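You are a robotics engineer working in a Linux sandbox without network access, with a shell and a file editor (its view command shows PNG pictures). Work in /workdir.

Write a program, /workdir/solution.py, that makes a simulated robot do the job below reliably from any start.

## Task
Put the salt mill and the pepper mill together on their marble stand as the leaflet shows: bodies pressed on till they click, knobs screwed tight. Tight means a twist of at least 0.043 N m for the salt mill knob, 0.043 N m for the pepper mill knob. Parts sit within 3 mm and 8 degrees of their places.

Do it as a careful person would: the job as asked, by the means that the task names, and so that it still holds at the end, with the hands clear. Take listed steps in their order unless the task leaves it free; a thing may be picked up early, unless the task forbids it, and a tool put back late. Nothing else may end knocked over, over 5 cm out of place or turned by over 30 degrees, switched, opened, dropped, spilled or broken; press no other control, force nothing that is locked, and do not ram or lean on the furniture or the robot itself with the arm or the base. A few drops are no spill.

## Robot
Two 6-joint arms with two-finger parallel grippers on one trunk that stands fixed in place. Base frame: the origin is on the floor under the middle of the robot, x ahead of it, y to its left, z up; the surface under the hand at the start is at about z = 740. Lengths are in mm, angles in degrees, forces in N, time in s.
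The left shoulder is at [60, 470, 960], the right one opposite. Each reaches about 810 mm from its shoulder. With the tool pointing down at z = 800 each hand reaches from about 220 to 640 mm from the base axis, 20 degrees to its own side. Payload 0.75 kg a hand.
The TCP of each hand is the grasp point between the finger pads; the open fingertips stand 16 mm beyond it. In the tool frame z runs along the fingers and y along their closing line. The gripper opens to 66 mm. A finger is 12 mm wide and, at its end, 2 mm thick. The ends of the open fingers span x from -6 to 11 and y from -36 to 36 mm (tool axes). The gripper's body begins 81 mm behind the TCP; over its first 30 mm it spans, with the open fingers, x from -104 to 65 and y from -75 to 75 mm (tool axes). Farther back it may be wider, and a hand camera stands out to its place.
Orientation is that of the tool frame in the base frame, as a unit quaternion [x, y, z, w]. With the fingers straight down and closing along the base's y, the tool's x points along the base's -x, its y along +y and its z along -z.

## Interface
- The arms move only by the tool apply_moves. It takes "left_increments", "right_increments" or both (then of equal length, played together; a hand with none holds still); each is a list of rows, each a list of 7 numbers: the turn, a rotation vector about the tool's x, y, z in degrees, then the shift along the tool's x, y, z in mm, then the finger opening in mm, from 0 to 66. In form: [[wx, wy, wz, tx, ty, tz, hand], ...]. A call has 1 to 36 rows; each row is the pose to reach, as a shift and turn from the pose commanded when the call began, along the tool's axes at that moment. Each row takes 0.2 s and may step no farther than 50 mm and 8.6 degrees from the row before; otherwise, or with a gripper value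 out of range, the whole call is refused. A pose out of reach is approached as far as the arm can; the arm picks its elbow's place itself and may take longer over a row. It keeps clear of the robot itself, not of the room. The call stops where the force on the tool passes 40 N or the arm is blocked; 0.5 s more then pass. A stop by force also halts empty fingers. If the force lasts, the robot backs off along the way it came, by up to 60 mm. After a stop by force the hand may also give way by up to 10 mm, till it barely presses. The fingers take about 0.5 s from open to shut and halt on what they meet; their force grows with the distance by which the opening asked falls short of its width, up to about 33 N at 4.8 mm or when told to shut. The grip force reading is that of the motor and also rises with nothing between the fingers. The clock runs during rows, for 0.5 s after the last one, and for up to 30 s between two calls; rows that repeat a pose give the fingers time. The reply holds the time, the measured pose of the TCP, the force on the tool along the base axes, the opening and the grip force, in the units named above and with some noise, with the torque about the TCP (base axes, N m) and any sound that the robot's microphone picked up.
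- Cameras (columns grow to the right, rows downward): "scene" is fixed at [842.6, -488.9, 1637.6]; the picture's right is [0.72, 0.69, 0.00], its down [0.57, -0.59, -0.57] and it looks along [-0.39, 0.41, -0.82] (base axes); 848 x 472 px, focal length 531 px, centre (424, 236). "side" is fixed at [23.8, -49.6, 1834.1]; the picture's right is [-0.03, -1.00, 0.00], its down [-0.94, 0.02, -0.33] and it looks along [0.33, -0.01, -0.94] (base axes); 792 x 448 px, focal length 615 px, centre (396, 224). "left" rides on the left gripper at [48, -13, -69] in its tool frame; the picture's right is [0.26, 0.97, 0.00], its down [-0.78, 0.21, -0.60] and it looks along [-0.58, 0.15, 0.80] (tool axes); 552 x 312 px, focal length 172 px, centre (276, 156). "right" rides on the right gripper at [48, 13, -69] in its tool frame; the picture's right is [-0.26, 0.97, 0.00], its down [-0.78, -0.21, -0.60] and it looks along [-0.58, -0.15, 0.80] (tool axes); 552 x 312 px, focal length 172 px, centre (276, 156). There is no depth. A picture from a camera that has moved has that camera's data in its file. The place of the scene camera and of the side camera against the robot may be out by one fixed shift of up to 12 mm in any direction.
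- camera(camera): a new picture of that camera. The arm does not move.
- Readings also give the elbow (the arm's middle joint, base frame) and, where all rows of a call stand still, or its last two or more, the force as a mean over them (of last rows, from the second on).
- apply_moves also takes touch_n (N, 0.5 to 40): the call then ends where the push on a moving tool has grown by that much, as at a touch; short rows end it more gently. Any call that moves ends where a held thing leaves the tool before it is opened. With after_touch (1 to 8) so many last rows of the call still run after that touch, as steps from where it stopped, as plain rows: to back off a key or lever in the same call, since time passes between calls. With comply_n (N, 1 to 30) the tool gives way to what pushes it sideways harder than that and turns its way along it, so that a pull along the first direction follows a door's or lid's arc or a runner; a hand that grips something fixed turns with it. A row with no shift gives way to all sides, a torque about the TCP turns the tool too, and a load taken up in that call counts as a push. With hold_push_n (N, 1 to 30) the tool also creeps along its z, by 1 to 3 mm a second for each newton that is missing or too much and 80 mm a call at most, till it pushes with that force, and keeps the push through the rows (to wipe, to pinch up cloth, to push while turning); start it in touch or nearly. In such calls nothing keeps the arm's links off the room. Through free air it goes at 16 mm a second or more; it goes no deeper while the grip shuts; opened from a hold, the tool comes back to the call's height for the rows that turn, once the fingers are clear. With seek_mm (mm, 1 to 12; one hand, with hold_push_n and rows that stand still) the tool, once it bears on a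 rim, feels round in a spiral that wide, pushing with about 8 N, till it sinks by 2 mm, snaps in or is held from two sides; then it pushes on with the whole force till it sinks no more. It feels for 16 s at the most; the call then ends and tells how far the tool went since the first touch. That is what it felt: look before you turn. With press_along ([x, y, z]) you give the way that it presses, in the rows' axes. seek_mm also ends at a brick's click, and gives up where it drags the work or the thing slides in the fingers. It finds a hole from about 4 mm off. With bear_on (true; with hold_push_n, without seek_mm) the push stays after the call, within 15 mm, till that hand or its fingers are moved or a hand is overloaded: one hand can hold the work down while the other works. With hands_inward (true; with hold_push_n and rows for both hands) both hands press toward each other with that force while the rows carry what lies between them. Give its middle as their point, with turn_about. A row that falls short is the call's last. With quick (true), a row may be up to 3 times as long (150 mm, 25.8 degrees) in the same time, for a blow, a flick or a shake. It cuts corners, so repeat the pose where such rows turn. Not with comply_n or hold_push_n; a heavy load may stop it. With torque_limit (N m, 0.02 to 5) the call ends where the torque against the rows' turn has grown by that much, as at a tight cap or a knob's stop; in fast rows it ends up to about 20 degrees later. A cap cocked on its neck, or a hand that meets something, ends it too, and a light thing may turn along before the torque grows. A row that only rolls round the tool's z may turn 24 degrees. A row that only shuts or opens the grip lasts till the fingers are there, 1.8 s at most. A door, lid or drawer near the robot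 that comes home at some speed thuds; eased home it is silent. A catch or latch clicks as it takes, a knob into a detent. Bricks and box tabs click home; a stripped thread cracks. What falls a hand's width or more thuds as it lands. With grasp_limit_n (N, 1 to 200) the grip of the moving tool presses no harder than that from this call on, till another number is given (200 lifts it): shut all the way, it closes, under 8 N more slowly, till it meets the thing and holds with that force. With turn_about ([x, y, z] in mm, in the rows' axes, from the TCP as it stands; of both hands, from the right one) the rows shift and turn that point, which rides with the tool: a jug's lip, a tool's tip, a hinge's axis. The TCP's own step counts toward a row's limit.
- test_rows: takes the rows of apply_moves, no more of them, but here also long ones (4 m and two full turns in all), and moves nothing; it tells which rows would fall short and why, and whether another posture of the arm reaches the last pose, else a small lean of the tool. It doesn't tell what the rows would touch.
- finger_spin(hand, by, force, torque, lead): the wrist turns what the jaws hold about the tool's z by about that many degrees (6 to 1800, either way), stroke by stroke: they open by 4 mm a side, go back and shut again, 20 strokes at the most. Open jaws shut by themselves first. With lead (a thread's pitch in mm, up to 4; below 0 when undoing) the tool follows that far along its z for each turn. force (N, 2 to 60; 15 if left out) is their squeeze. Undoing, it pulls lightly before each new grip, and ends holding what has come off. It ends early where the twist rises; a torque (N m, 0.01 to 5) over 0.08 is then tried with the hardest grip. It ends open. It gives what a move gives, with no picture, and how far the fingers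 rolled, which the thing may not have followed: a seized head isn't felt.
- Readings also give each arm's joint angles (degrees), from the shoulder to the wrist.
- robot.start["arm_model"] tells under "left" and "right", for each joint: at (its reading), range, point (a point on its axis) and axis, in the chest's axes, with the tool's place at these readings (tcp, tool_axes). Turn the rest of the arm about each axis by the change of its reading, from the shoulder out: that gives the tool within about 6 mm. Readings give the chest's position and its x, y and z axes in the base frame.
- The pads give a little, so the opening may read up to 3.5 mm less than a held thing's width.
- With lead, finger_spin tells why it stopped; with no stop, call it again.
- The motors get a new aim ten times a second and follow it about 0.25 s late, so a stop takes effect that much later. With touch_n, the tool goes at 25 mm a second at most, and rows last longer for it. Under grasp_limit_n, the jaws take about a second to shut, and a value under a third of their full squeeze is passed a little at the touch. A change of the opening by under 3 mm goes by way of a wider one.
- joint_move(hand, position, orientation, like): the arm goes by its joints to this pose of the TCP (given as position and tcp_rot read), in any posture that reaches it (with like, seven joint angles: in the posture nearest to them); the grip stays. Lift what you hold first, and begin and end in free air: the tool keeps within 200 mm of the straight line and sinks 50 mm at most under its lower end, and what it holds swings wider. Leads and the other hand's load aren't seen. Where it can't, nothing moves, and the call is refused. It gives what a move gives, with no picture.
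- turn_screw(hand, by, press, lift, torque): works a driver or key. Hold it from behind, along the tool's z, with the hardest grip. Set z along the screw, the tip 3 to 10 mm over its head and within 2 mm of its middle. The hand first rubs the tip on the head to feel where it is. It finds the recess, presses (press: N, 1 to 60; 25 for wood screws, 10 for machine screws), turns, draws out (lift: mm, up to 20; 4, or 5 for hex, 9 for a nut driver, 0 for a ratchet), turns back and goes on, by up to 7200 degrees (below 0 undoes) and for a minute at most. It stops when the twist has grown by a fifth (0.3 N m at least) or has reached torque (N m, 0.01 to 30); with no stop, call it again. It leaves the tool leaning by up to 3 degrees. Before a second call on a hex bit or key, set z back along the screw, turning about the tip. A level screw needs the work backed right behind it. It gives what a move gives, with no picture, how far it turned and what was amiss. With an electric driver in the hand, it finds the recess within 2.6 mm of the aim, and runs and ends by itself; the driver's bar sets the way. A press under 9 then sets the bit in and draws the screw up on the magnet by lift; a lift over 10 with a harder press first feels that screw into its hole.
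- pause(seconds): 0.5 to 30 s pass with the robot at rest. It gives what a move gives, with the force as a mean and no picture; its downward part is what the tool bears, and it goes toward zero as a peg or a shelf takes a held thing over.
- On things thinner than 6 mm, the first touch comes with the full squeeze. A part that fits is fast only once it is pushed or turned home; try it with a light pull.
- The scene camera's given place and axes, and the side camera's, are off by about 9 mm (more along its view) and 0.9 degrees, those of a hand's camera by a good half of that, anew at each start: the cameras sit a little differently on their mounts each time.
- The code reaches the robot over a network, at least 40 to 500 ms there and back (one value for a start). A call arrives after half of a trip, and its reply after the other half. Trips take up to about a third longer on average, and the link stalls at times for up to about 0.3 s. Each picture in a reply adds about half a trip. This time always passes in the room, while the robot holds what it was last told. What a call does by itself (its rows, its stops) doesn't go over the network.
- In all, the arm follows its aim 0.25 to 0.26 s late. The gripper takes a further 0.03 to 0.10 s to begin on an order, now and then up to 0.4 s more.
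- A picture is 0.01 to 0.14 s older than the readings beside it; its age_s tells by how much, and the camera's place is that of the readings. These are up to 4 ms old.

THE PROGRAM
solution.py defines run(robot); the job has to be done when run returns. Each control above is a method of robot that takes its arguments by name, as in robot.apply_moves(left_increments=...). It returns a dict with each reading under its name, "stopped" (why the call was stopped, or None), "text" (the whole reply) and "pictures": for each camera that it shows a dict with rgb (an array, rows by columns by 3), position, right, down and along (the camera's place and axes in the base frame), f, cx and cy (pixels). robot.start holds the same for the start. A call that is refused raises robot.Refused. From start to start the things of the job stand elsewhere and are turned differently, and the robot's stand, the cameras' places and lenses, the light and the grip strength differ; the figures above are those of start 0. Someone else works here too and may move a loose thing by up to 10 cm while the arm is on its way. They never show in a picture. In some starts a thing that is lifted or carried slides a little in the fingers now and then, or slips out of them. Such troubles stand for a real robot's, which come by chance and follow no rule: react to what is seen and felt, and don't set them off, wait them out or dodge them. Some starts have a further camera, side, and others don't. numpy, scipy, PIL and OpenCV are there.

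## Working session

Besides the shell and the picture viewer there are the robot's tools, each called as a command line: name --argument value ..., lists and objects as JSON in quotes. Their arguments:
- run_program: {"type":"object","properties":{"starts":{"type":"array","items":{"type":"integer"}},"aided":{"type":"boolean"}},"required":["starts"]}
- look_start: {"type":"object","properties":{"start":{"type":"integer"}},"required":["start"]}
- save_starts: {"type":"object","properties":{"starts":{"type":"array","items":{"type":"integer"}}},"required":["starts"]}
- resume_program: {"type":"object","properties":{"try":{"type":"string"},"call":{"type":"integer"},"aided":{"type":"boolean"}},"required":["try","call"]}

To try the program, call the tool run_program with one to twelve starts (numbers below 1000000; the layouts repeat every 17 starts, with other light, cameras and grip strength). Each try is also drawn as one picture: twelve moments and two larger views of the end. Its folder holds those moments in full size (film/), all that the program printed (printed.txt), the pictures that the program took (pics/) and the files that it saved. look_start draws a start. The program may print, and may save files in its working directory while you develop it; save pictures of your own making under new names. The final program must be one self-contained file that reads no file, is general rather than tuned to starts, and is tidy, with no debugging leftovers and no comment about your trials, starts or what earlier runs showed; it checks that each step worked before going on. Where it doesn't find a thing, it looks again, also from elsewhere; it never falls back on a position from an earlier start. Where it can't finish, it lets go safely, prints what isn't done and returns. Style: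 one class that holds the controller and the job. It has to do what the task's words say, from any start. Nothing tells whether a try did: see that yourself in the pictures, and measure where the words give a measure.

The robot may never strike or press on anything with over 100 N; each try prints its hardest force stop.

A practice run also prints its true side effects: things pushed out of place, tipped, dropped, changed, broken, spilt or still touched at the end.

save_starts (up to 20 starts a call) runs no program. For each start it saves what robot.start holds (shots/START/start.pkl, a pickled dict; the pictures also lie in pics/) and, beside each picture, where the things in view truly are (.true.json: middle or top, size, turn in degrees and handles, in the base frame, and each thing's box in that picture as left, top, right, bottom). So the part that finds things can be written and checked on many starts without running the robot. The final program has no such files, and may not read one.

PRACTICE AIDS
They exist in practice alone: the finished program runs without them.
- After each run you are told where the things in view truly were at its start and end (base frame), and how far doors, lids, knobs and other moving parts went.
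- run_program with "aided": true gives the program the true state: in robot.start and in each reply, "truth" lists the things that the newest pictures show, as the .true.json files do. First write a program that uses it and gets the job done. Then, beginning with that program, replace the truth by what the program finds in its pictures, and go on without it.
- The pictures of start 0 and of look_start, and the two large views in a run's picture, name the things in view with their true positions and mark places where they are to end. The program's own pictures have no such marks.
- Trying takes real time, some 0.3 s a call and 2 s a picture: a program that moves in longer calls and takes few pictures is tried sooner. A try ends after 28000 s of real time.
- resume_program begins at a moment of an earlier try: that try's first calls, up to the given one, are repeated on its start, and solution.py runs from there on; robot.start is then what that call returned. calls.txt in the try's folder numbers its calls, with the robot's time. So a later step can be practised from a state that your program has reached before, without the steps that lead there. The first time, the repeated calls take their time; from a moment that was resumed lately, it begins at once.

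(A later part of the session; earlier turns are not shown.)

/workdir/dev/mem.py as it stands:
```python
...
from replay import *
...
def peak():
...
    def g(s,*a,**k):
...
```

```bash
cd /workdir/dev; cat src/f_plan.py
```

```text
    # ------------------------------------------------------------ planning

    def other(self, arm):
        return self.arms[arm is self.arms[0]]

    def skin(self, arm, joints, opening, load=None):
        """Points on the hand and its load, then along the forearm, and the room that each needs."""
        points, room = hand_skin(2 * round(opening / 2))
        if load:
            points = np.r_[points, apply(load.local, load.form.skin)]
            room = np.r_[room, np.zeros(len(load.form.skin))]
        links = chain(arm.side, joints + arm.offsets)
        shares = np.linspace(0, 1, 11)[:, None]
        forearm = links.wrist[:, None] + shares * (links.elbow - links.wrist)[:, None]
        points = np.concatenate([apply(links.tool @ arm.tool.local, points), forearm], 1)
        return apply(arm.parent.local, points), np.r_[room, np.full(len(shares), LINK_RADIUS)]

    def gap_to_arm(self, points, room, arm, postures, opening=None):
        """How near some sets of points come to an arm in any of some postures."""
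        theirs, needed = self.skin(arm, np.array(postures), opening or arm.width, arm.held)
        gaps = np.full(points.shape[:2], 99.0)
        for part, radius in ((needed < LINK_RADIUS, 5), (needed == LINK_RADIUS, LINK_RADIUS)):
            cloud = theirs[:, part].reshape(-1, 3)
            near = ((points > cloud.min(0) - 130) & (points < cloud.max(0) + 130)).all(2)
            distance = cKDTree(cloud).query(points[near], distance_upper_bound=radius + 80)[0]
            gaps[near] = np.minimum(gaps[near], distance - radius)
        return (gaps - room).min(1)

    def gaps(self, arm, joints, opening, load=None, ignore=(), others=None):
        """How near the arm comes, in each posture, to the table, the robot and each thing."""
        points, room = self.skin(arm, joints, opening, load)
        other = self.other(arm)
        trunk = np.maximum(points[..., 0] - 180, points[..., 2] - 845)
        pedestal = np.maximum(norm(points[..., :2] - SHOULDERS[arm.side][:2]) - 100, points[..., 2] - 1010)
        gaps = [(points[..., 2] - self.floor - room).min(1),
                (np.minimum(trunk, pedestal) - room)[:, room < LINK_RADIUS].min(1),
                self.gap_to_arm(points, room, other, [other.joints] if others is None else others)]
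        low = points[..., 2] - room < ABOVE_ALL + 110
        index, near, needed = np.nonzero(low)[0], points[low], np.broadcast_to(room, low.shape)[low]
        for thing in self.things:
            if not any(thing is skipped for skipped in (arm.held, *ignore)):
                corners = apply(self.frame(thing), thing.form.bounds)
                close = np.ones(len(near), bool)
                for axis in range(3):
                    close &= np.abs(near[:, axis] - corners[:, axis].mean()) < np.ptp(corners[:, axis]) / 2 + 30 + needed
                gaps.append(np.full(len(joints), 99.0))
                np.minimum.at(gaps[-1], index[close], self.clearance_from(thing, near[close]) - needed[close])
        return np.minimum(np.stack(gaps, 1), 30)

    def rate(self, arm, paths, bends, opening, wanted=8.0, **options):
        """The joints along each of some paths of the tool, and what each path costs in strain and risk."""
        joints, strains = self.joints_for(arm, paths, bends[:, None])
        cost = strains.max(1)
        cost[np.abs(np.diff(joints, axis=1)).max((1, 2), initial=0) > 50] = np.inf
        for step in range(paths.shape[1]):
            able = np.flatnonzero(np.isfinite(cost))
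            if len(able):
                gaps = self.gaps(arm, joints[able, step], opening, **options)
                risk = (np.maximum(1 - gaps / wanted, 0) ** 2).sum(1)
                cost[able] += np.where(gaps.min(1) > wanted / 2 - 4.5, 4 * risk / paths.shape[1] ** 0.5, np.inf)
        return joints, cost

    def routes(self, arm, goal):
        """Ways to a posture, as lists of postures: the direct one, raised ones, and then random ones."""
        start, lift = arm.joints, np.array([0, -1, 0, 0, 0, 0])
        yield [goal]
        for height in (6, 12, 20, 30):
            yield [(start + goal) / 2 + 1.5 * height * lift, goal]
            yield [start + height * lift, goal]
            yield [goal + height * lift, goal]
            yield [start + height * lift, goal + height * lift, goal]
        for _ in range(40):
            ends = np.array([start, goal]) + self.random.uniform(5, 50, (2, 1)) * [0, -1, 0.6, 0, 0, 0]
            yield [*(ends + self.random.normal(0, [10, 0, 12, 10, 12, 10], (2, 6))), goal]

    def travel(self, arm, goal):
        """Goes to a posture by a way that keeps clear of everything."""
        best = (-np.inf, None)
        ends = self.gaps(arm, np.array([arm.joints, goal]), arm.opening, arm.held).min(1)
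        for stops in self.routes(arm, goal):
            stops = np.clip(stops, JOINT_LOW + 3, JOINT_HIGH - 3)
            stops[:-1, 4] = np.copysign(np.maximum(np.abs(stops[:-1, 4]), 15), stops[:-1, 4])
            corners = np.r_[[arm.joints], stops]
            path = np.concatenate([np.linspace(a, b, int(norm((b - a) / [1.5, 1.5, 2, 5, 5, 8])) + 2)
                                   for a, b in zip(corners, corners[1:])])
            places = chain(arm.side, path).tool[:, :3, 3]
            needed = (ends[:, None] + 0.3 * norm(places - places[[0, -1], None])).min(0).clip(max=28)
            spare = (self.gaps(arm, path, arm.opening, arm.held).min(1) - needed).min()
            if spare > best[0]:
                best = (spare, stops)
            if spare > -3:
                break
        if best[0] < -18:
            raise RuntimeError(f"the {arm.side} arm has no free way")
        for joints in best[1]:
            self.swing(arm, joints)
        self.call(arm, "pause", seconds=0.6)

    def lift_for(self, frame):
        """How far to raise a part that lies at a pose, so that it comes free."""
        on_mill = any(shaft.fitted and norm((self.frame(shaft) - frame)[:2, 3]) < 12 for shaft in self.all_of("shaft"))
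        return max(60, (STAND_TOP + ROD_TIP + HOVER - frame[2, 3]) * on_mill)

    def rate_picks(self, arm, tools, bends, opening, lift, ignore=()):
        """Rates tool poses for taking a part; the first posture of each is at the standoff."""
        paths = [backed(tools, way) for way in (STANDOFF, STANDOFF / 2, 15, 0)] + [shifted(tools, UP * lift)]
        joints, cost = self.rate(arm, np.stack(paths, 1), bends, opening, ignore=ignore)
        return joints, cost + 8 * tools[:, 2, 1] ** 2

    def pick_cost(self, part, frame):
        """The cost of the easiest way to take up a part."""
        heading, tilt, bend = grid(np.arange(0, 360, 15), np.r_[GRASP_TILTS, ALL_TILTS], (1, -1))
        tools = backed(squared(frame) @ grasps(PARTS[part.kind].hold, heading, tilt), 4 * (lean(frame) > 45))
        best = np.inf
        for (opening, aside, enough), arm in itertools.product(ways_to_straddle(part.kind), self.arms):
            if best >= enough:
                costs = self.rate_picks(arm, tools @ pose(aside), bend, opening, self.lift_for(frame))[1]
                best = min(best, costs.min())
        return best

    def plan_puts(self, arm, part, holds, goal, rise):
        """Rates the ways to lower a part, held in some ways, from a height onto a goal."""
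        spin, which, bend = grid(np.arange(0, 360, 10), np.arange(len(holds)), (1, -1))
        tools = squared(goal) @ pose(axes=about(2, spin)) @ holds[which]
        paths = [shifted(tools, UP * height) for height in np.linspace(rise, 0, int(rise / 40) + 2)]
        joints, cost = self.rate(arm, np.stack(paths + retreat_from(tools), 1), bend, opening_for(part.kind),
                                 ignore=[part])
        return Record(which=which, joints=joints, cost=cost + 8 * tools[:, 2, 1] ** 2)

    def plan_transfer(self, part, frame, goal, rise, tilts=GRASP_TILTS, endwise=False):
        """The best grasp with which one arm can take a part from a pose to a goal, and its cost."""
        best, height = Record(cost=np.inf), part.form.height / 2 if endwise else PARTS[part.kind].hold
        pinches = np.array([apply(end, UP * height) for end in (frame, goal)])
        shallow = np.clip(10.5 - pinches[:, 2] + self.ground(pinches)[0], 0, 5).max()
        heading, tilt, bend = grid(np.arange(0, 360, 15), tilts, (1, -1))
        centred = backed(squared(frame) @ grasps(height, heading, tilt, endwise), shallow)
        ignore = [] if np.allclose(frame, self.frame(part)) else [part]
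        for (opening, aside, enough), arm in itertools.product(ways_to_straddle(part.kind, endwise), self.arms):
            if best.cost < enough:
                break
            tools = centred @ pose(aside)
            joints, cost = self.rate_picks(arm, tools, bend, opening, self.lift_for(frame), ignore)
            total = cost + (np.minimum(np.abs(tilt - 25), np.abs(tilt + 25) + 15) / 30) ** 2
            able = np.unique(tilt[total < min(total.min() + 12, best.cost)])
            if len(able):
                puts = self.plan_puts(arm, part, backed(grasps(height, 0, able, endwise), shallow), goal, rise)
                onward = dict(zip(able, (puts.cost[puts.which == which].min() for which in range(len(able)))))
                total += [1.5 * onward.get(angle, np.inf) for angle in tilt]
                i = total.argmin()
                if total[i] < best.cost:
                    best = Record(arm=arm, hold=invert(frame) @ tools[i], joints=joints[i, 0], opening=opening,
                                  endwise=endwise, cost=total[i], pick_cost=cost[i])
        return best

    def free_spots(self, part):
        """Places where a part can be set down, the handiest first."""
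        spots = np.stack(grid(np.arange(300.0, 520, 20), np.arange(-400, 401, 20)), 1)
        height, margin = self.ground(spots)
        spots = np.c_[spots, height]
        room = np.min([self.clearance_from(thing, spots + 10 * UP) - 30 * (thing.kind == "stand")
                       for thing in self.things if thing is not part and thing.kind != "board"], 0)
        merit = np.minimum(room, 90) - 0.1 * np.abs(spots[:, 1]) - 0.1 * np.abs(spots[:, 0] - 380)
        size = part.form.size if part.kind == "shaft" else part.form.radius
        merit[(room < size + 15) | (margin < size + 4)] = -np.inf
        while np.isfinite(merit.max()):
            spot = spots[merit.argmax()]
            merit[norm(spots - spot) < 70] = -np.inf
            yield spot

    def resting_places(self, part):
        """Poses in which a part can be set down: standing, if it can stand, and then lying."""
        for tilts in (STANDING[:1], headings_at(90, 4))[part.kind == "shaft":]:
            for spot in itertools.islice(self.free_spots(part), 8):
                yield from self.resting(part.form, np.tile(spot[:2], (len(tilts), 1)), tilts)

    def plan_relay(self, part):
        """A grasp that gets a part to a pose on a free spot from which it can go on to its mill.

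        The part is stood up if that can be done; else it is laid down so that it is easier to get at.
        A small one that lies too close to something is taken by its ends.
        """
        frame, best = self.frame(part), Record(cost=np.inf)
        endwise = not np.isfinite(self.pick_cost(part, frame))
        if endwise and (part.form.size > 20 or lean(frame) < 45):
            return best
        for stop in self.resting_places(part):
            if best.cost < 20 or np.isfinite(best.cost) and lean(stop) > lean(best.stop) + 45:
                break
            tilts = (-90, 90) if endwise else ALL_TILTS if lean(stop) > 45 else GRASP_TILTS
            plan = self.plan_transfer(part, frame, stop, HOVER, tilts, endwise)
            if plan.cost < best.cost:
                plan.stop, plan.cost = stop, plan.cost + self.plan_transfer(part, stop, *self.destination(part)).cost
                best = min(best, plan, key=lambda option: option.cost)
        return best

    def plan_view(self, arm, point, distance, slant, shunned, others=None):
        """A posture that gives a clear sight of a point, at about a slant from the vertical and not along some lines."""
        heading, tilt, bend = grid(np.arange(0, 360, 15), np.arange(-75, 76, 15), (1, -1))
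        tools = backed(pose(point, pointing(heading, tilt)), distance)
        joints, cost = self.rate(arm, tools[:, None], bend, 66, 25.0, others=others)
        eyes = apply(tools, arm.camera.local[:3, 3])
        sights = unit(eyes - point)
        rays = point + sights[:, None] * np.arange(36, distance + 50, 8)[:, None]
        other = self.other(arm)
        hidden = [self.gap_to_arm(rays, 0, other, [other.joints] if others is None else others)]
        hidden += [self.clearance_from(thing, rays).min(1) for thing in self.things
                   if thing.form.box is None and thing.kind != "shaft" and norm((self.frame(thing)[:3, 3] - point)[:2]) > 30]
        cost += np.clip(12 - np.min(hidden, 0), 0, 15) / 3 + ((np.arccos(sights[:, 2]) / RAD - slant) / 22) ** 2
        cost += sum(4 * (sights @ unit(line)) ** 4 for line in shunned)
        return joints[cost.argmin(), 0] if np.isfinite(cost.min()) else None

    def rate_holds(self, arm, top, kind):
        """Rates grasps all round a mill's top or knob, given in the top's axes, in the order that tightens."""
        spec = SCREWING[kind]
        tilt, bend, heading = grid(spec.tilts, (1, -1), spec.sense * STROKE_STEP * np.arange(360 / STROKE_STEP))
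        holds = grasps(spec.height, heading, tilt)
        paths = np.stack([backed(self.frame(top) @ holds, way) for way in (70, 35, 0)], 1)
        joints, cost = self.rate(arm, paths, bend, spec.opening, others=[self.parked(self.other(arm))])
        return Record(arm=arm, kind=kind, holds=holds, joints=joints, cost=cost + spec.flat * (90 - np.abs(tilt)))

    def plan_screwing(self, top):
        """How one hand holds a mill's top or knob still, and through which grasps the other turns the other part."""
        best, ring = Record(cost=np.inf), round(360 / STROKE_STEP)
        for arm in self.arms:
            hands = [self.rate_holds(arm, top, "top"), self.rate_holds(self.other(arm), top, "knob")]
            for still, moving in (hands, hands[::-1]):
                able, first = np.flatnonzero(np.isfinite(moving.cost)), np.arange(len(moving.cost))[:, None]
                points, room = self.skin(moving.arm, moving.joints[able, -1], SCREWING[moving.kind].opening)
                choice = still.cost + 6 * (still.kind == "knob")
                for _ in range(10):
                    i, cost = choice.argmin(), moving.cost.copy()
                    if choice[i] >= best.cost or not len(able):
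                        break
                    gaps = self.gap_to_arm(points, room, still.arm, [still.joints[i, -1]], PARTS[still.kind].width)
                    cost[able] += np.where(gaps > 3, np.maximum(1 - gaps / 15, 0) ** 2, np.inf)
                    for steps in range(2, 17):
                        runs = first - first % ring + (first + np.arange(steps + 1)) % ring
                        total = choice[i] + cost[runs].max(1) + 50 / steps
                        total[np.abs(np.diff(moving.joints[runs, -1], axis=1)).max((1, 2)) > 25] = np.inf
                        if total.min() < best.cost:
                            run = runs[total.argmin()]
                            best = Record(cost=total.min(), stroke=moving.holds[run])
                            best.still, best.moving = (
                                Record(arm=hand.arm, kind=hand.kind, hold=hand.holds[k], joints=hand.joints[k, 0])
                                for hand, k in ((still, i), (moving, run[0])))
                    choice[norm(turn_of(still.holds[:, :3, :3] @ still.holds[i, :3, :3].T)) < 19] = np.inf
        if not np.isfinite(best.cost):
            raise RuntimeError("the hands cannot reach top and knob together")
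        return best

    def parked(self, arm):
        """The posture in which an arm is out of the way."""
        return self.joints_for(arm, pose(SHOULDERS[arm.side] + [210, 0, 80], pointing(0, 0)), 1)[0]
```

```bash
cd /workdir/dev; sed -n 1,290p src/g_job.py
```

```text
    # ------------------------------------------------------------ taking stock

    def withdraw(self, arm):
        """Takes a hand out from among the things, by the way that was planned for it."""
        way, arm.way_out = arm.way_out, []
        if way:
            self.relax(arm)
            if not arm.held and arm.opening < arm.span:
                self.grip(arm, arm.span)
            self.glide(arm, *way, pace=12.0, free=False)

    def park(self, *arms):
        for arm in arms:
            self.withdraw(arm)
        for arm in arms:
            if np.abs(arm.joints - self.parked(arm)).max() > 6:
                self.travel(arm, self.parked(arm))

    def survey(self, jitter=0.0, near=None):
        """Pictures of the table, or of what lies near some places, by the free hands and from above everything."""
        self.park(*self.arms)
        self.floor, views = ABOVE_ALL, []
        try:
            for arm, mirror in zip(self.arms, (1, -1)):
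                outlooks = OUTLOOKS + jitter * self.random.uniform(-1, 1, OUTLOOKS.shape) * [25, 40, 20, 5]
                for x, y, heading, tilt in outlooks * [1, mirror, mirror, 1]:
                    joints, awkward = self.joints_for(arm, pose([x, y, ABOVE_ALL + 35], pointing(heading, tilt)), 1)
                    wanted = near is None or norm(near - [x + 40, y]).min() < 260
                    if wanted and np.isfinite(awkward) and not arm.held:
                        self.grip(arm, 66)
                        self.travel(arm, joints)
                        views.append(self.picture(arm))
                self.park(arm)
        finally:
            self.floor = TABLE
        return views

    def close_looks(self, part, slant):
        """Pictures of a part from two sides, each placed by the sure things in it, and with the part's match."""
        point, views = apply(self.frame(part), part.form.middle), []
        near, far = sorted(self.arms, key=lambda arm: norm(SHOULDERS[arm.side] - point))
        for arm in (near, far, near, far):
            joints = None if len(views) == 2 or arm.held else self.plan_view(
                arm, point, viewing_distance(part), slant, [view.camera[:3, 3] - point for view in views])
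            if joints is not None:
                self.park(self.other(arm))
                self.travel(arm, joints)
                views.append(self.picture(arm))
                self.get_bearings(views[-1], part)
        self.park(*self.arms)
        return views

    def get_bearings(self, view, part):
        """Fits the sure things near a camera to its picture, the nearest first, and then a part."""
        def distance(thing):
            return norm(apply(self.frame(thing), thing.form.middle) - view.camera[:3, 3])

        for thing in sorted(self.things, key=distance):
            if thing is not part and thing.kind not in ("leaflet", *FITTINGS) and distance(thing) < 330:
                if not self.doubtful(thing):
                    self.track(view, thing)
        view.match = self.track(view, part) or 0
        view.camera = self.frame(view.arm.camera)

    def doubtful(self, thing):
        faint = thing.merit < 0.33 and thing.kind != "shaft"
        return thing.kind in PARTS and not thing.fitted and (faint or lean(self.frame(thing)) > 3)

    def identify(self, views):
        """Finds the missing things in some pictures; parts that are not plain to see there get a closer look."""
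        looked_at = [np.zeros(3)]
        for rounds_left in (3, 2, 1, 0):
            doubtful = list(filter(self.doubtful, self.find_things(views)))
            fresh = [part for part in doubtful if norm(looked_at - self.frame(part)[:3, 3]).min() > 40]
            if not fresh or not rounds_left:
                return
            for part in fresh:
                looked_at.append(self.frame(part)[:3, 3])
                views += self.close_looks(part, 40)
            for part in doubtful:
                self.lose(part)

    def search(self):
        """Looks for what is missing: around where it was, then over the whole table from new places."""
        places = [self.frame(thing)[:2, 3] for thing in self.lost if not thing.parent]
        for near in [np.array(places)] * bool(places) + [None, None]:
            views = self.survey(near is None, near) if self.missing() else []
            if views:
                self.identify(views)
        self.given_up = self.missing()

    def take_stock(self):
        views = self.survey()
        if not self.all_of("board"):
            self.calibrate(views)
        self.identify(views)

    def locate(self, kind, mill):
        """A part that is needed now, with the stand and all other things in their known places."""
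        needed = [(kind, mill), ("stand", None)]
        if any(name in needed or name not in self.given_up for name in self.missing()):
            self.search()
        for name in needed:
            if not self.thing(*name):
                raise RuntimeError(f"the {name[0]} is not to be found")
        return self.thing(kind, mill)

    # ------------------------------------------------------------ picking

    def around(self, place, reach):
        """The loose parts near a place, the nearest first."""
        def distance(thing):
            return norm((self.frame(thing)[:3, 3] - place)[:2])

        loose = [thing for thing in self.things if thing.kind in PARTS and not thing.parent]
        return sorted((thing for thing in loose if distance(thing) < reach), key=distance)

    def confirm(self, arm, part):
        """Looks at a part and at its neighbours; fails if one of them has gone."""
        view, place = self.picture(arm), self.frame(part)[:3, 3]
        for thing in [part] + [other for other in self.around(place, 160) if other is not part]:
            match = self.track(view, thing)
            if match is not None and match < (PRESENT if thing is part else GONE * (not thing.form.coiled)):
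                self.miss(thing, "is not where it was")

    def reach(self, arm, part, hold, opening, *others):
        """Brings open fingers round a part, in a pose given in the part's axes, looking on the way."""
        arm.span, arm.way_out = opening, [self.frame(arm.tool)]
        for way in (30, 5):
            self.glide(arm, backed(self.frame(part) @ hold, way), pace=12.0)
            view = self.picture(arm)
            matches = [self.track(view, thing) for thing in (part, *others)]
            if matches[0] is not None and matches[0] < GONE and not part.fitted:
                self.miss(part, "is not where it was")
        self.settle(arm, self.frame(part) @ hold)

    def settle(self, arm, goal):
        """Brings the fingertips to a near pose."""
        for _ in range(4):
            tool = self.frame(arm.tool)
            if norm((goal - tool)[:3, 3]) > 0.7 or norm(turn_of(goal[:3, :3] @ tool[:3, :3].T)) > 1.5:
                self.nudge(arm, tool, goal, (0.4, 0.5, 1, 1))

    def pinch(self, arm, part, force, endwise=False):
        """Shuts the fingers; fails unless they meet something as wide as the part."""
        self.grip(arm, 0, force)
        if abs(arm.width - (part.form.height if endwise else PARTS[part.kind].width)) > 4:
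            if part.fitted:
                raise RuntimeError(f"the fingers have missed the {part.kind}")
            self.miss(part, "is not between the fingers")

    def loosen(self, part, slack):
        """A held part may have slid or swivelled between the pads by about this much."""
        self.doubt(part, slack * np.array([1, 0.2, 1, 0.5, 1.5, 0.5]), invert(part.local) @ PINCH)

    def pick(self, part, plan):
        """Takes a part up."""
        arm, height = plan.arm, part.form.height / 2 if plan.endwise else PARTS[part.kind].hold
        self.grip(arm, plan.opening)
        self.travel(arm, plan.joints)
        self.unsettle(part, 1.5, 3 if part.kind == "shaft" else 10)
        self.confirm(arm, part)
        frame = self.frame(part)
        lift, bend = self.lift_for(frame), np.sign(arm.joints[4:5])
        if self.rate_picks(arm, frame[None] @ plan.hold, bend, plan.opening, lift)[1][0] > plan.pick_cost + 10:
            raise RuntimeError(f"the {part.kind} has to be taken another way")
        self.reach(arm, part, plan.hold, plan.opening)
        self.pinch(arm, part, 8 if part.form.coiled else 25, plan.endwise)
        self.attach(part, arm.tool)
        arm.held, part.fitted = part, False
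        axis, pinched = part.local[:3, 2], apply(part.local, UP * height)
        axes = turn(np.cross(axis, unit(axis * ([0, 1, 0] if plan.endwise else [1, 0, 1]))) / RAD) @ part.local[:3, :3]
        part.local = pose(pinched * [1, 0, 1] - height * axes[:, 2], axes)
        arm.way_out = [shifted(self.frame(arm.tool), UP * way) for way in (8, lift)]
        self.withdraw(arm)
        self.loosen(part, 2.0)
        self.track(self.picture(arm), part)

    # ------------------------------------------------------------ putting

    def plan_put(self, arm, goal, rise):
        """The postures by which a hand can lower what it holds onto a goal, and then leave it."""
        puts = self.plan_puts(arm, arm.held, invert(arm.held.local)[None], goal, rise)
        if not np.isfinite(puts.cost.min()):
            raise RuntimeError(f"the {arm.held.kind} cannot be put down as it is held")
        return puts.joints[puts.cost.argmin()]

    def let_go(self, arm, parent=None):
        """Opens the fingers and leaves the part that they held."""
        part, arm.held = arm.held, None
        self.attach(part, parent)
        arm.span, arm.way_out = opening_for(part.kind), retreat_from(self.frame(arm.tool))
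        self.withdraw(arm)

    def set_down(self, arm, goal):
        """Puts what a hand holds in a resting pose on a free spot."""
        part = arm.held
        self.travel(arm, self.plan_put(arm, goal, HOVER)[0])
        self.loosen(part, 1.5)
        self.track(self.picture(arm), part)
        frame = self.frame(part)
        goal = pose(goal[:3, 3], turn(np.cross(frame[:3, 2], goal[:3, 2]) / RAD) @ frame[:3, :3])
        arm.way_out = [self.frame(arm.tool)]
        self.glide(arm, shifted(goal, 6 * UP) @ invert(part.local), pace=10.0)
        for height in (2, -2.5):
            self.nudge(arm, self.frame(part), shifted(goal, height * UP), (1, 0.5, 1, 3), free=False)
        self.let_go(arm)
        self.reset(part, None, pose([*self.frame(part)[:2, 3], goal[2, 3]], goal[:3, :3]), [1, 1, 1, 0.5, 0.5, 0])
        self.unsettle(part, 1.5, 10)
        self.confirm(arm, part)

    def relay(self, part):
        """Moves a part to a free spot from which it can be taken to its mill, or else moves a neighbour away."""
        place = self.frame(part)[:3, 3]
        for thing in [part] + [other for other in self.around(place, 100) if other is not part]:
            plan = self.plan_relay(thing)
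            if np.isfinite(plan.cost):
                self.pick(thing, plan)
                self.set_down(plan.arm, plan.stop)
                self.park(*self.arms)
                return
        self.lose(part)
        raise RuntimeError(f"the {part.kind} cannot be brought to its place")

    def on_axis(self, mill, guide, height):
        """The point of a mill's axis at a height above the stand, going by the stand or by one of the parts."""
        if guide == "stand":
            return apply(self.frame(self.thing(guide)), SEATS[mill] + UP * height)
        if not self.thing(guide, mill):
            raise RuntimeError(f"the {guide} is not in its place")
        return apply(self.frame(self.thing(guide, mill)), UP * (height - PARTS[guide].rest))

    def destination(self, part):
        """Where the fingers let a part go, and how far above that its way down begins."""
        spec = PARTS[part.kind]
        return pose(self.on_axis(part.mill, "stand", spec.release)), spec.gates[0][0] + HOVER - spec.release

    def offset(self, part, guide):
        """How far a part's bottom is beside its mill's axis, and how high above the stand."""
        bottom = self.frame(part)[:3, 3]
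        height = bottom[2] - self.on_axis(part.mill, guide, 0)[2]
        return (bottom - self.on_axis(part.mill, guide, height))[:2], height

    def watch(self, arms, part, slack=0.3):
        """Looks at a part and at what stands of its mill, the best seen first; gives each thing's best match."""
        holders = [arm.tool for arm in self.arms if arm.held is part]
        if holders:
            self.loosen(part, slack)
        self.jostle(part.mill, 0.25)
        things = [thing for thing in self.things if thing is not part
                  and (thing.kind in ("stand", "board") or thing.mill == part.mill and thing.fitted)]
        matches = {}
        for arm in arms:
            view = self.picture(arm)
            for thing in sorted(things, key=lambda thing: -self.showing(view, thing)) + [part]:
                match = self.track(view, thing, least=0.4 if thing.kind == "board" else 0.22)
                if thing is part and holders and match is not None and match < 0.3:
                    match = max(match, self.recapture(view, part, [part] + holders))
                if match is not None:
                    matches[thing.kind] = max(match, matches.get(thing.kind, 0))
        return matches

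    def steer(self, arm, part, guide, height, aside=(0, 0), free=True):
        """Takes a held part, upright, to a near height on its mill's axis."""
        frame = self.frame(part)
        goal = pose(self.on_axis(part.mill, guide, height) + [*aside, 0], upright(frame) @ frame[:3, :3])
        self.nudge(arm, frame, goal, (0.3, 0.8, 0.7, 3), free)

    def descend(self, arm, part, guide, bottom, step, aside=(0, 0), free=False):
        """Lowers a held part along its mill's axis, unless it is held up; gives the height that it has got to."""
        now = self.offset(part, guide)[1]
        for height in np.linspace(now, bottom, int(abs(now - bottom) / step) + 2)[1:]:
            self.steer(arm, part, guide, height, aside, free)
            now = self.offset(part, guide)[1]
            if now > height + 4 + 0.3 * step:
                break
        return now

    def align(self, arms, part, guide, height, slack, aside):
        """Corrects a held part's place above a gate until the pictures show it upright and within the slack."""
        for _ in range(4):
            self.steer(arms[0], part, guide, height, aside)
            self.watch(arms, part)
            beside, now = self.offset(part, guide)
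            if norm(beside - aside) < slack and abs(now - height) < 3 and lean(self.frame(part)) < 0.5 + slack:
                return

    def thread(self, arms, part, gate, guide, slack):
        """Gets a held part through a gate: lines it up, pushes lightly and, if it sits on the rim, tries beside."""
        arm, release = arms[0], PARTS[part.kind].release
```

```bash
cd /workdir/dev; sed -n 291,570p src/g_job.py
```

```text
        for aside in slack * np.r_[np.zeros((3, 2)), headings_at(0.9, 5), headings_at(1.8, 7)]:
            self.align(arms, part, guide, gate + 4, slack, aside)
            if self.descend(arm, part, guide, max(gate - 8, release - 3), 4.5, aside) < gate - 5:
                return
            self.watch(arms, part, 0.8)
            if self.offset(part, guide)[1] < max(gate - 3, release + 2.2):
                return
            self.steer(arm, part, guide, gate + 5, aside, free=False)
        raise RuntimeError(f"the {part.kind} does not go on")

    def lower(self, arms, part, guide, bottom):
        """Lowers a part that is on the shaft; where it catches, it is lined up anew."""
        for _ in range(4):
            height = self.descend(arms[0], part, guide, bottom - 1, 12)
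            if height < bottom + 4.5:
                return
            self.thread(arms, part, height, guide, 1.2)
        raise RuntimeError(f"the {part.kind} does not go down")

    def twist_home(self, arms, top):
        """Turns a held top to and fro, pushing lightly, until its square hole drops over the shaft."""
        arm, rest = arms[0], PARTS["top"].rest
        self.lower(arms, top, "shaft", rest + 18)
        self.descend(arm, top, "shaft", rest + 6, 4)
        tool, angles = self.frame(arm.tool), np.arange(-90, 91, 7.5)
        pivot = pose(self.frame(top)[:3, 3])
        tools = pivot @ pose(axes=about(2, angles)) @ invert(pivot) @ tool
        paths, bends = np.stack([tools, shifted(tools, -14 * UP)], 1), np.full(len(angles), np.sign(arm.joints[4]))
        cost = self.rate(arm, paths, bends, opening_for("top"), ignore=[top])[1]
        blocked = np.r_[-97.5, angles[(cost > cost[12] + 8) & (angles != 0)], 97.5]
        near, far = sorted([blocked[blocked < 0].max() + 7.5, blocked[blocked > 0].min() - 7.5], key=abs)
        near *= abs(far) < 90
        for start, end in ((0, near), (near, far)):
            for angle in np.linspace(start, end, round(abs(end - start) / 7.5) + 1)[1:]:
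                height = self.offset(top, "shaft")[1]
                if height < rest + 10:
                    return
                turned = about(2, angle) @ tool[:3, :3] @ top.local[:3, :3]
                goal = pose(self.on_axis(top.mill, "shaft", height - 4), turned)
                self.command(arm, self.aims_for(arm, [self.joints_for(arm, goal @ invert(top.local))[0]]))

    def clicked(self):
        return self.sounds[-1:] == ["snap"]

    def press(self, arm, part):
        """Pushes a held part down, harder and harder, until the body under it clicks."""
        tool = self.frame(arm.tool)
        for depth in (4, 7, 10, 14, 18, 23):
            if not self.clicked():
                self.glide(arm, shifted(tool, -depth * UP), free=False)
        if not self.clicked():
            raise RuntimeError(f"the {part.mill} body does not click")

    def post_watcher(self, arm, part, height, path):
        """Sends the other hand to look at a mill from the side; gives the arms whose cameras see it."""
        watcher, point = self.other(arm), self.on_axis(part.mill, "stand", height)
        slant = 75 if height == ROD_TIP else 60
        own_sight = (self.frame(arm.camera) - self.frame(arm.tool) @ PINCH)[:3, 3]
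        shunned = [own_sight] + [self.frame(arm.tool)[:3, 1]] * bool(part.form.size < 20)
        joints = self.plan_view(watcher, point, viewing_distance(part), slant, shunned, path)
        if joints is None:
            return [arm]
        self.grip(watcher, 66)
        self.travel(watcher, joints)
        return [arm, watcher]

    def insert(self, arm, part):
        """Puts a held part on its mill."""
        spec, stand = PARTS[part.kind], self.thing("stand")
        path = self.plan_put(arm, *self.destination(part))
        self.travel(arm, path[0])
        arms = self.post_watcher(arm, part, spec.watch, path)
        matches = self.watch(arms, part, 1.5)
        if max(matches.get(kind, 0) for kind in ("stand", "foot", "shaft")) < GONE:
            self.lose(stand)
            raise RuntimeError("the stand is not where it was")
        gate, guide, slack = spec.gates[0]
        self.steer(arm, part, guide, gate + 18)
        self.watch(arms, part, 0.8)
        arm.way_out = [self.frame(arm.tool)]
        self.descend(arm, part, guide, gate + 9, 15, free=True)
        self.thread(arms, part, gate, guide, slack)
        if part.kind == "body":
            self.sounds = ["pop"]
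        for gate, guide, slack in spec.gates[1:]:
            self.lower(arms, part, guide if gate < 20 else "shaft", gate + 8)
            self.thread(arms, part, gate, guide, slack)
        if part.kind == "top":
            self.twist_home(arms, part)
        if self.offset(part, guide)[1] > spec.release + 2.2:
            self.lower(arms, part, guide, spec.release)
        if self.sounds[-1:] == ["pop"] and part.kind != "knob":
            self.press(arm, part)
        self.let_go(arm, stand)
        self.inspect(arms, part)

    def inspect(self, arms, part):
        """Checks by the pictures that a part has come to rest in its place."""
        spec, stand = PARTS[part.kind], self.thing("stand")
        seat = SEATS[part.mill] + UP * spec.rest
        place = (part.local[:3, 3] + seat) / 2 if spec.release < spec.rest + 5 else seat
        spun = upright(part.local) @ part.local[:3, :3]
        self.reset(part, stand, pose([*place[:2], seat[2]], spun), [1, 1, 1.2, 2, 2, 0])
        self.jostle(part.mill, 0.8)
        if max(self.watch(arms, part).get(part.kind, 0) for _ in range(2)) < PRESENT:
            self.lose(part)
            raise RuntimeError(f"the {part.kind} is not to be seen in its place")
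        self.accept(part)

    def accept(self, part):
        """Takes in that a part is on its mill; fails if it was seen to sit wrongly and can be taken off again."""
        spec, stand = PARTS[part.kind], self.thing("stand")
        seat = SEATS[part.mill] + UP * spec.rest
        off = part.local[:3, 3] - seat
        if norm(off[:2]) > 4 + 0.02 * spec.rest or abs(off[2]) > 3 or lean(part.local) > 4 + 4 * (spec.rest > 5):
            if np.isfinite(self.pick_cost(part, self.frame(part))):
                self.attach(part, None)
                raise RuntimeError(f"the {part.kind} does not sit right")
        part.fitted = True
        if part.kind in ("top", "knob"):
            shaft = self.thing("shaft", part.mill)
            self.take_in(part, shaft, part.form.height * (part.kind == "top"), UP * 150, [0.4, 0.4, 99])
        elif part.kind == "foot":
            self.take_in(part, stand, 0, seat, [1.2, 1.2, 0.5])
        else:
            foot = self.thing("foot", part.mill)
            self.take_in(part, foot, 0, UP * spec.rest, [0.6, 0.6, 0.5])
        if part.kind not in ("shaft", "knob"):
            self.take_in(part, stand, 100, seat + UP * 100, [1.6, 1.6, 99])

    def fell_into_place(self, kind, mill):
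        """Whether a part that was lost on or above its mill turns out to be where it belongs."""
        part = next((part for part in self.lost if (part.kind, part.mill) == (kind, mill) and not part.parent), None)
        if not part or not self.thing("stand") or norm(self.offset(part, "stand")[0]) > 8:
            return False
        self.new_thing(kind, np.eye(4), np.zeros(6), mill)
        self.reset(part, self.thing("stand"), pose(SEATS[mill] + UP * PARTS[kind].rest), [1, 1, 1.2, 2, 2, 0])
        if max((view.match for view in self.close_looks(part, 60)), default=0) < PRESENT:
            self.lose(part)
        elif kind != "body" or self.clicked():
            self.accept(part)
        return part.fitted

    def fit(self, kind, mill):
        """One of the leaflet's steps, for one mill."""
        if self.fell_into_place(kind, mill):
            return
        for relays_left in (3, 2, 1, 0):
            part = self.locate(kind, mill)
            goal, rise = self.destination(part)
            plan = self.plan_transfer(part, self.frame(part), goal, rise)
            if kind in ("ring", "spring") and lean(self.frame(part)) > 45:
                self.turn_round(part)
                turned = self.plan_transfer(part, self.frame(part), goal, rise)
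                if turned.cost < plan.cost:
                    plan = turned
                else:
                    self.turn_round(part)
            if plan.cost < AWKWARD or np.isfinite(plan.cost) and not relays_left:
                break
            self.relay(part)
        else:
            raise RuntimeError(f"the {kind} cannot be gripped")
        self.pick(part, plan)
        self.insert(plan.arm, part)

    def hemmed_in(self):
        """The parts that no hand could get at when their turn comes, with the mills built so far."""
        parts = [self.thing(kind, mill) for kind in PARTS for mill in SEATS]
        parts = [(part, part.local) for part in parts if part and not part.parent]
        found = []
        for part, frame in parts:
            near = min(norm((frame[:3, 3] - self.on_axis(mill, "stand", 0))[:2]) for mill in SEATS) < 190
            if near and part.kind not in ("foot", "shaft") and self.pick_cost(part, frame) > 9:
                found.append(part)
            part.local = pose(self.on_axis(part.mill, "stand", PARTS[part.kind].rest))
        for part, frame in parts:
            part.local = frame
        return found

    def make_room(self, kind, mill):
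        self.relay(self.locate(kind, mill))

    # ------------------------------------------------------------ screwing

    def stroke(self, plan, top, knob, gripping):
        """One turn of the hand and back again; gives the twist that was read between the two hands."""
        arm, spec = plan.moving.arm, SCREWING[plan.moving.kind]
        tools = self.frame(top) @ plan.stroke
        self.settle(arm, tools[0])
        if gripping:
            self.pinch(arm, self.thing(plan.moving.kind, top.mill), spec.force)
            knob.turns += STROKE_STEP * (len(tools) - 1) / 360
        arm.way_out = [backed(self.frame(arm.tool), 70)]
        self.glide(arm, *shifted(tools[1:], -UP * (plan.moving.kind == "knob")), free=False)
        twist_read = spec.sense * (plan.still.arm.moment[2] - arm.moment[2])
        self.grip(arm, spec.opening)
        self.glide(arm, *tools[-2::-1])
        self.doubt(knob, [0.1, 0.1, 0.5, 0.2, 0.2, 0])
        self.watch(self.arms, knob)
        return twist_read

    def tighten(self, mill):
        """Screws a knob down in strokes against the mill's top, until it has run out of thread and resists."""
        self.locate("stand", None)
        top, knob = self.thing("top", mill), self.thing("knob", mill)
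        plan = self.plan_screwing(top)
        for hand in (plan.still, plan.moving):
            self.grip(hand.arm, SCREWING[hand.kind].opening)
            self.travel(hand.arm, hand.joints)
            self.watch([hand.arm], knob)
            self.reach(hand.arm, top, hand.hold, SCREWING[hand.kind].opening, knob)
            if hand is plan.still:
                self.pinch(hand.arm, self.thing(hand.kind, mill), SCREWING[hand.kind].force)
                self.relax(hand.arm)
        idle = np.mean([self.stroke(plan, top, knob, False) for _ in range(3)])
        twists, most = [], max(knob.turns + 3, THREAD_TURNS + 4)
        while len(twists) < 3 or knob.turns < (THREAD_TURNS if np.mean(twists[-3:]) > idle + 0.06 else most):
            twists.append(self.stroke(plan, top, knob, True))
        self.withdraw(plan.moving.arm)
        if self.sounds[-1:] == ["pop"]:
            self.press(plan.still.arm, top)
        self.park(*self.arms)
        self.doubt(knob, [0.1, 0.1, 2, 0.2, 0.2, 0])
        self.close_looks(knob, 75)
        if apply(invert(self.frame(top)), self.frame(knob)[:3, 3])[2] > top.form.height + 2.5:
            raise RuntimeError(f"the {mill} knob has not gone down")

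    # ------------------------------------------------------------ the job

    def tidy_up(self):
        """Gets the hands empty and out of the way."""
        self.park(*self.arms)
        for arm in self.arms:
            for goal in self.resting_places(arm.held) if arm.held else ():
                try:
                    self.set_down(arm, goal)
                except RuntimeError as trouble:
                    print(f"Setting down: {trouble}.")
                self.park(arm)
                if not arm.held:
                    break

    def persist(self, name, step, *arguments, attempts=6):
        """Does a step, beginning it anew whenever it fails; tells whether it was done."""
        for _ in range(attempts):
            try:
                self.tidy_up()
                step(*arguments)
                return True
            except (RuntimeError, self.robot.Refused) as trouble:
                print(f"{name}: {trouble}.")
        return False

    def run(self):
        steps = [(f"{mill} {kind}", self.fit, kind, mill) for kind in PARTS for mill in SEATS]
        for mill, place in zip(SEATS, (len(steps) - 1, len(steps) + 1)):
            steps.insert(place, (f"{mill} knob's tightening", self.tighten, mill))
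        undone, stuck = [], set()
        if not self.persist("Looking round", self.take_stock, attempts=3):
            stuck = set(SEATS)
        elif self.thing("stand"):
            for part in self.hemmed_in():
                self.persist("Making room", self.make_room, part.kind, part.mill, attempts=3)
        for step in steps:
            if step[-1] in stuck or not self.persist(*step):
                stuck.add(step[-1])
                undone.append(step[0])
        self.persist("Clearing the hands", self.tidy_up, attempts=3)
        print("Not done: " + ", ".join(undone) + "." if undone else "Both mills are together, their knobs tight.")


def run(robot):
    MillJob(robot).run()
```

```bash
cd /workdir/dev; ls ../runs | tail -15; for s in 2 4 10; do tail -1 ../runs/037_start$s/trace.txt; done; grep -h -B3 -A4 STOPPED ../runs/037_start{8,14}/trace.txt | cut -c1-170 | head -60; cat calls.py; cat mem.py; cat notight.py
```

```text
036_start4
036_start5
036_start8
036_start9
037_start1
037_start10
037_start11
037_start12
037_start14
037_start2
037_start3
037_start4
037_start5
037_start8
037_start9
2372 END t4279 r9300 c446 m550
1793 END t3064 r7208 c299 m421
1828 END t2545 r5936 c331 m494
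 123     . r:Psha0.52 r:Ptop0.67 r:Pkno0.43 r:Pspr0.39 => Pspring [ 591.4 -143.7  751. ] l0 T[ 594 -142 751]/0
 123     . NOVIEW
 123     . view
 124    STOPPED stopped (right hand): the force on the tool passed its limit at 40 N (the readings are from after the stop); the commanded pose is now the measured one
 124    !! stopped (right hand): the force on the tool passed its limit at 40 N (the readings are from after the stop); the commanded pose is now the measured one
 126 take_stock [t216 r419 c38]
 216  identify [t329 r503 c39]
 216 fit foot salt [t329 r517 c43]
--
 261    . l:Sfoo0.52 l:Sbod0.54 l:Stop0.54 l:Sfoo0.34 l:Sfoo0.32 w53.2
 264   . l:Sfoo0.20
 264  insert left Sfoot [t414 r599 c54]
 265   STOPPED stopped (left hand): the held thing left the tool; the commanded pose is now the measured one
 265   lose Sfoot 
 265   !! the foot slipped out of the fingers
 267 fit foot salt [t420 r605 c54]
 267  fell_into_place foot salt [t420 r605 c54]
--
1937    . l:Skno0.53 l:Skno0.36 l:Skno0.30 w16.2
1939   lose Sknob 
1939   !! the knob slipped out of the fingers
1940 STOPPED stopped (left hand): the held thing left the tool; the commanded pose is now the measured one
1942 fit knob salt [t2999 r4321 c477]
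1942  fell_into_place knob salt [t2999 r4321 c477]
1942  search [t2999 r4321 c477]
1997   identify 
--
 154     . l:stan0.29 l:Srin0.19 l:Ptop0.47 l:Pkno0.34 => Pknob [581.6  69.7 749.4] l0 
 154     . view
 160     . r:stan0.44 r:Srin0.24 r:Pkno0.34 => Pknob [581.5  70.  749.7] l0 
 161    STOPPED stopped (right hand): the force on the tool passed its limit at 40 N (the readings are from after the stop); the commanded pose is now the measured one
 161    !! stopped (right hand): the force on the tool passed its limit at 40 N (the readings are from after the stop); the commanded pose is now the measured one
 162 STOPPED stopped (right hand): the force on the tool passed its limit at 40 N (the readings are from after the stop); the commanded pose is now the measured one
 165 take_stock [t247 r387 c38]
 255  identify [t369 r469 c40]
 255 make_room knob pepper [t369 r475 c46]
 255  relay Pknob [t369 r475 c46]
"""python calls.py RUN lo hi : calls with tool positions and forces"""
import pickle,sys,numpy as np
run,lo,hi=sys.argv[1],int(sys.argv[2]),int(sys.argv[3]); L=pickle.load(open(f'/workdir/runs/{run}/log.pkl','rb'))
for n in range(lo,hi+1):
    name,kw,r=L[n]
    if name=='camera': print(n,'cam',kw['camera']); continue
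    s=kw.get('hand') or ('left' if 'left_increments' in kw else 'right' if 'right_increments' in kw else None)
    if s is None: print(n,name); continue
    print(n,name[:5],s[0],len(kw.get(s+'_increments',[])),'t%.1f'%r['time_s'],np.round(r[s+'_position']).astype(int),'F',np.round(r[s+'_wrist_force']).astype(int),'w%.0f'%r[s+'_grip_width'],np.round(r[s+'_joint angles']).astype(int),np.round(kw.get('position',[])).astype(int),r.get('heard') or '',(r['stopped'] or '')[:40])
import sys,resource,time
print('bare',rss())
import numpy; print('np',rss())
import cv2; print('cv2',rss())
import scipy.spatial, scipy.spatial.transform; print('spatial',rss())
import scipy.optimize; print('opt',rss())
from replay import *
print('src',rss())
def peak():
class J(MillJob): pass
def wrap(n):
    f=getattr(MillJob,n)
    def g(s,*a,**k):
        p0=peak(); r0=rss(); t=time.time(); r=f(s,*a,**k); print(n,'before',r0,p0,'peak',peak(),'after',rss(),'%.1fs'%(time.time()-t),flush=True); return r
    setattr(J,n,g)
for n in 'survey calibrate find_things hemmed_in plan_transfer plan_view plan_put'.split(): wrap(n)
j=replay(sys.argv[1],int(sys.argv[2]),J)
MillJob.tighten=lambda s,mill:None
```

```bash
cd /workdir/dev; python calls.py 037_start8 121 127; python calls.py 037_start14 158 166; cat replay.py; cat t43.py
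```

```text
121 joint r 0 t208.8 [ 599 -177  808] F [-23  -8   2] w66 [ 20  66   0  31  28  80 -92] [ 603 -173  819]  
122 pause
123 cam right
124 joint r 0 t212.2 [ 608 -172  849] F [4 1 3] w66 [ 20  63   0  31  28  80 -92] [ 618 -168  971]  stopped (right hand): the force on the t
125 joint r 0 t215.1 [ 275 -477 1041] F [7 0 3] w66 [  0 -29   0 121  -2  86  -3] [ 274 -478 1043]  
126 pause
127 joint l 0 t235.7 [268 433 968] F [2 1 5] w66 [  4 -11   0 123   7  89   5] [268 432 968]  
"""replays a logged run with the present sources: j=replay(run, upto)"""
from crop import *
class Halt(BaseException): pass
class Replay:
    class Refused(Exception): pass
    def __init__(s,run,upto):
        s.run=run; s.L=pickle.load(open(f'/workdir/runs/{run}/log.pkl','rb')); s.n=0; s.upto=upto
        s.start=dict(s.L[0][2]); s.start['pictures']={c:dict(p,rgb=None) for c,p in s.start['pictures'].items()}
    def __getattr__(s,name):
        def f(**kw):
            if s.n>=s.upto: raise Halt()
            nm,kw0,r=s.L[s.n+1]
            if name=='joint_move' and (nm!=name or norm(np.array(kw['position'])-kw0['position'])>25): raise s.Refused('no way')
            if nm!=name: print('DIVERGED',s.n+1,name,nm); raise Halt()
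            s.n+=1; r=dict(r)
            if name=='camera': c=kw['camera']; r['pictures']={c:dict(r['pictures'][c],rgb=picture_of(s.run,s.n,c))}
            return r
        return f
def replay(run,upto,cls=None):
    r=Replay(run,upto); j=(cls or MillJob)(r)
    try: j.run()
    except Halt: pass
    return j
def truths(run,upto=0):
    """first true place of every thing"""
    L=pickle.load(open(f'/workdir/runs/{run}/log.pkl','rb')); out=[]
    for l in L[:max(upto,170)]:
        for t in l[2].get('truth') or []:
            if not any(t['name']==u['name'] and (t['name'] not in('mill spring','mill bush') or norm(np.array(t['centre'])-u['centre'])<9) for u in out): out.append(t)
    return out
def compare(j,TT):
    for t in j.things:
        if t.kind in PARTS:
            m=apply(j.frame(t),t.form.middle); c=[x for x in TT if t.kind in x['name'].replace('spring','sp ring' if t.kind=='x' else 'spring') and (t.kind!='ring' or 'burr' in x['name']) and (t.kind in('spring','bush') or t.mill in x['name'])]
            if not c: print(t.mill[0],t.kind,m.round(),'?','m%.2f'%t.merit); continue
            x=min(c,key=lambda x:norm(m-x['centre'])); print(t.mill[0],t.kind,m.round(),(m-x['centre']).round(1),'lean %.0f/%d'%(lean(j.frame(t)),x['tilt']),'m%.2f'%t.merit)
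def load_views(run,upto,cls=None):
    """job with all pictures up to a call, without running the job"""
    r=Replay(run,upto); j=(cls or MillJob)(r); V=[]
    for n,(name,kw,rep) in enumerate(r.L[:upto+1]):
        if name!='camera': j.read(rep)
        else:
            r.n=n-1; V.append(j.picture(j.arms[kw['camera']=='right'])); V[-1].n=n
    return j,V
def own_code(run):
    """namespace of the code that made a run"""
    s=open(f'/workdir/runs/{run}/solution.py').read().split('# ======== development hooks')[0]; G={}; exec(compile(s,'old','exec'),G); return G
from replay import *
import resource
for run in sys.argv[1:]:
    j,V=load_views(run,94); j.calibrate(V); t=time.time(); j.find_things(V); print(run,time.time()-t,j.missing(),resource.getrusage(0).ru_maxrss//1024); compare(j,truths(run))Traceback (most recent call last):
  File "/workdir/dev/calls.py", line 3, in <module>
    run,lo,hi=sys.argv[1],int(sys.argv[2]),int(sys.argv[3]); L=pickle.load(open(f'/workdir/runs/{run}/log.pkl','rb'))
                                                                           ~~~~^^^^^^^^^^^^^^^^^^^^^^^^^^^^^^^^^^^^^
FileNotFoundError: [Errno 2] No such file or directory: '/workdir/runs/037_start14/log.pkl'
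```

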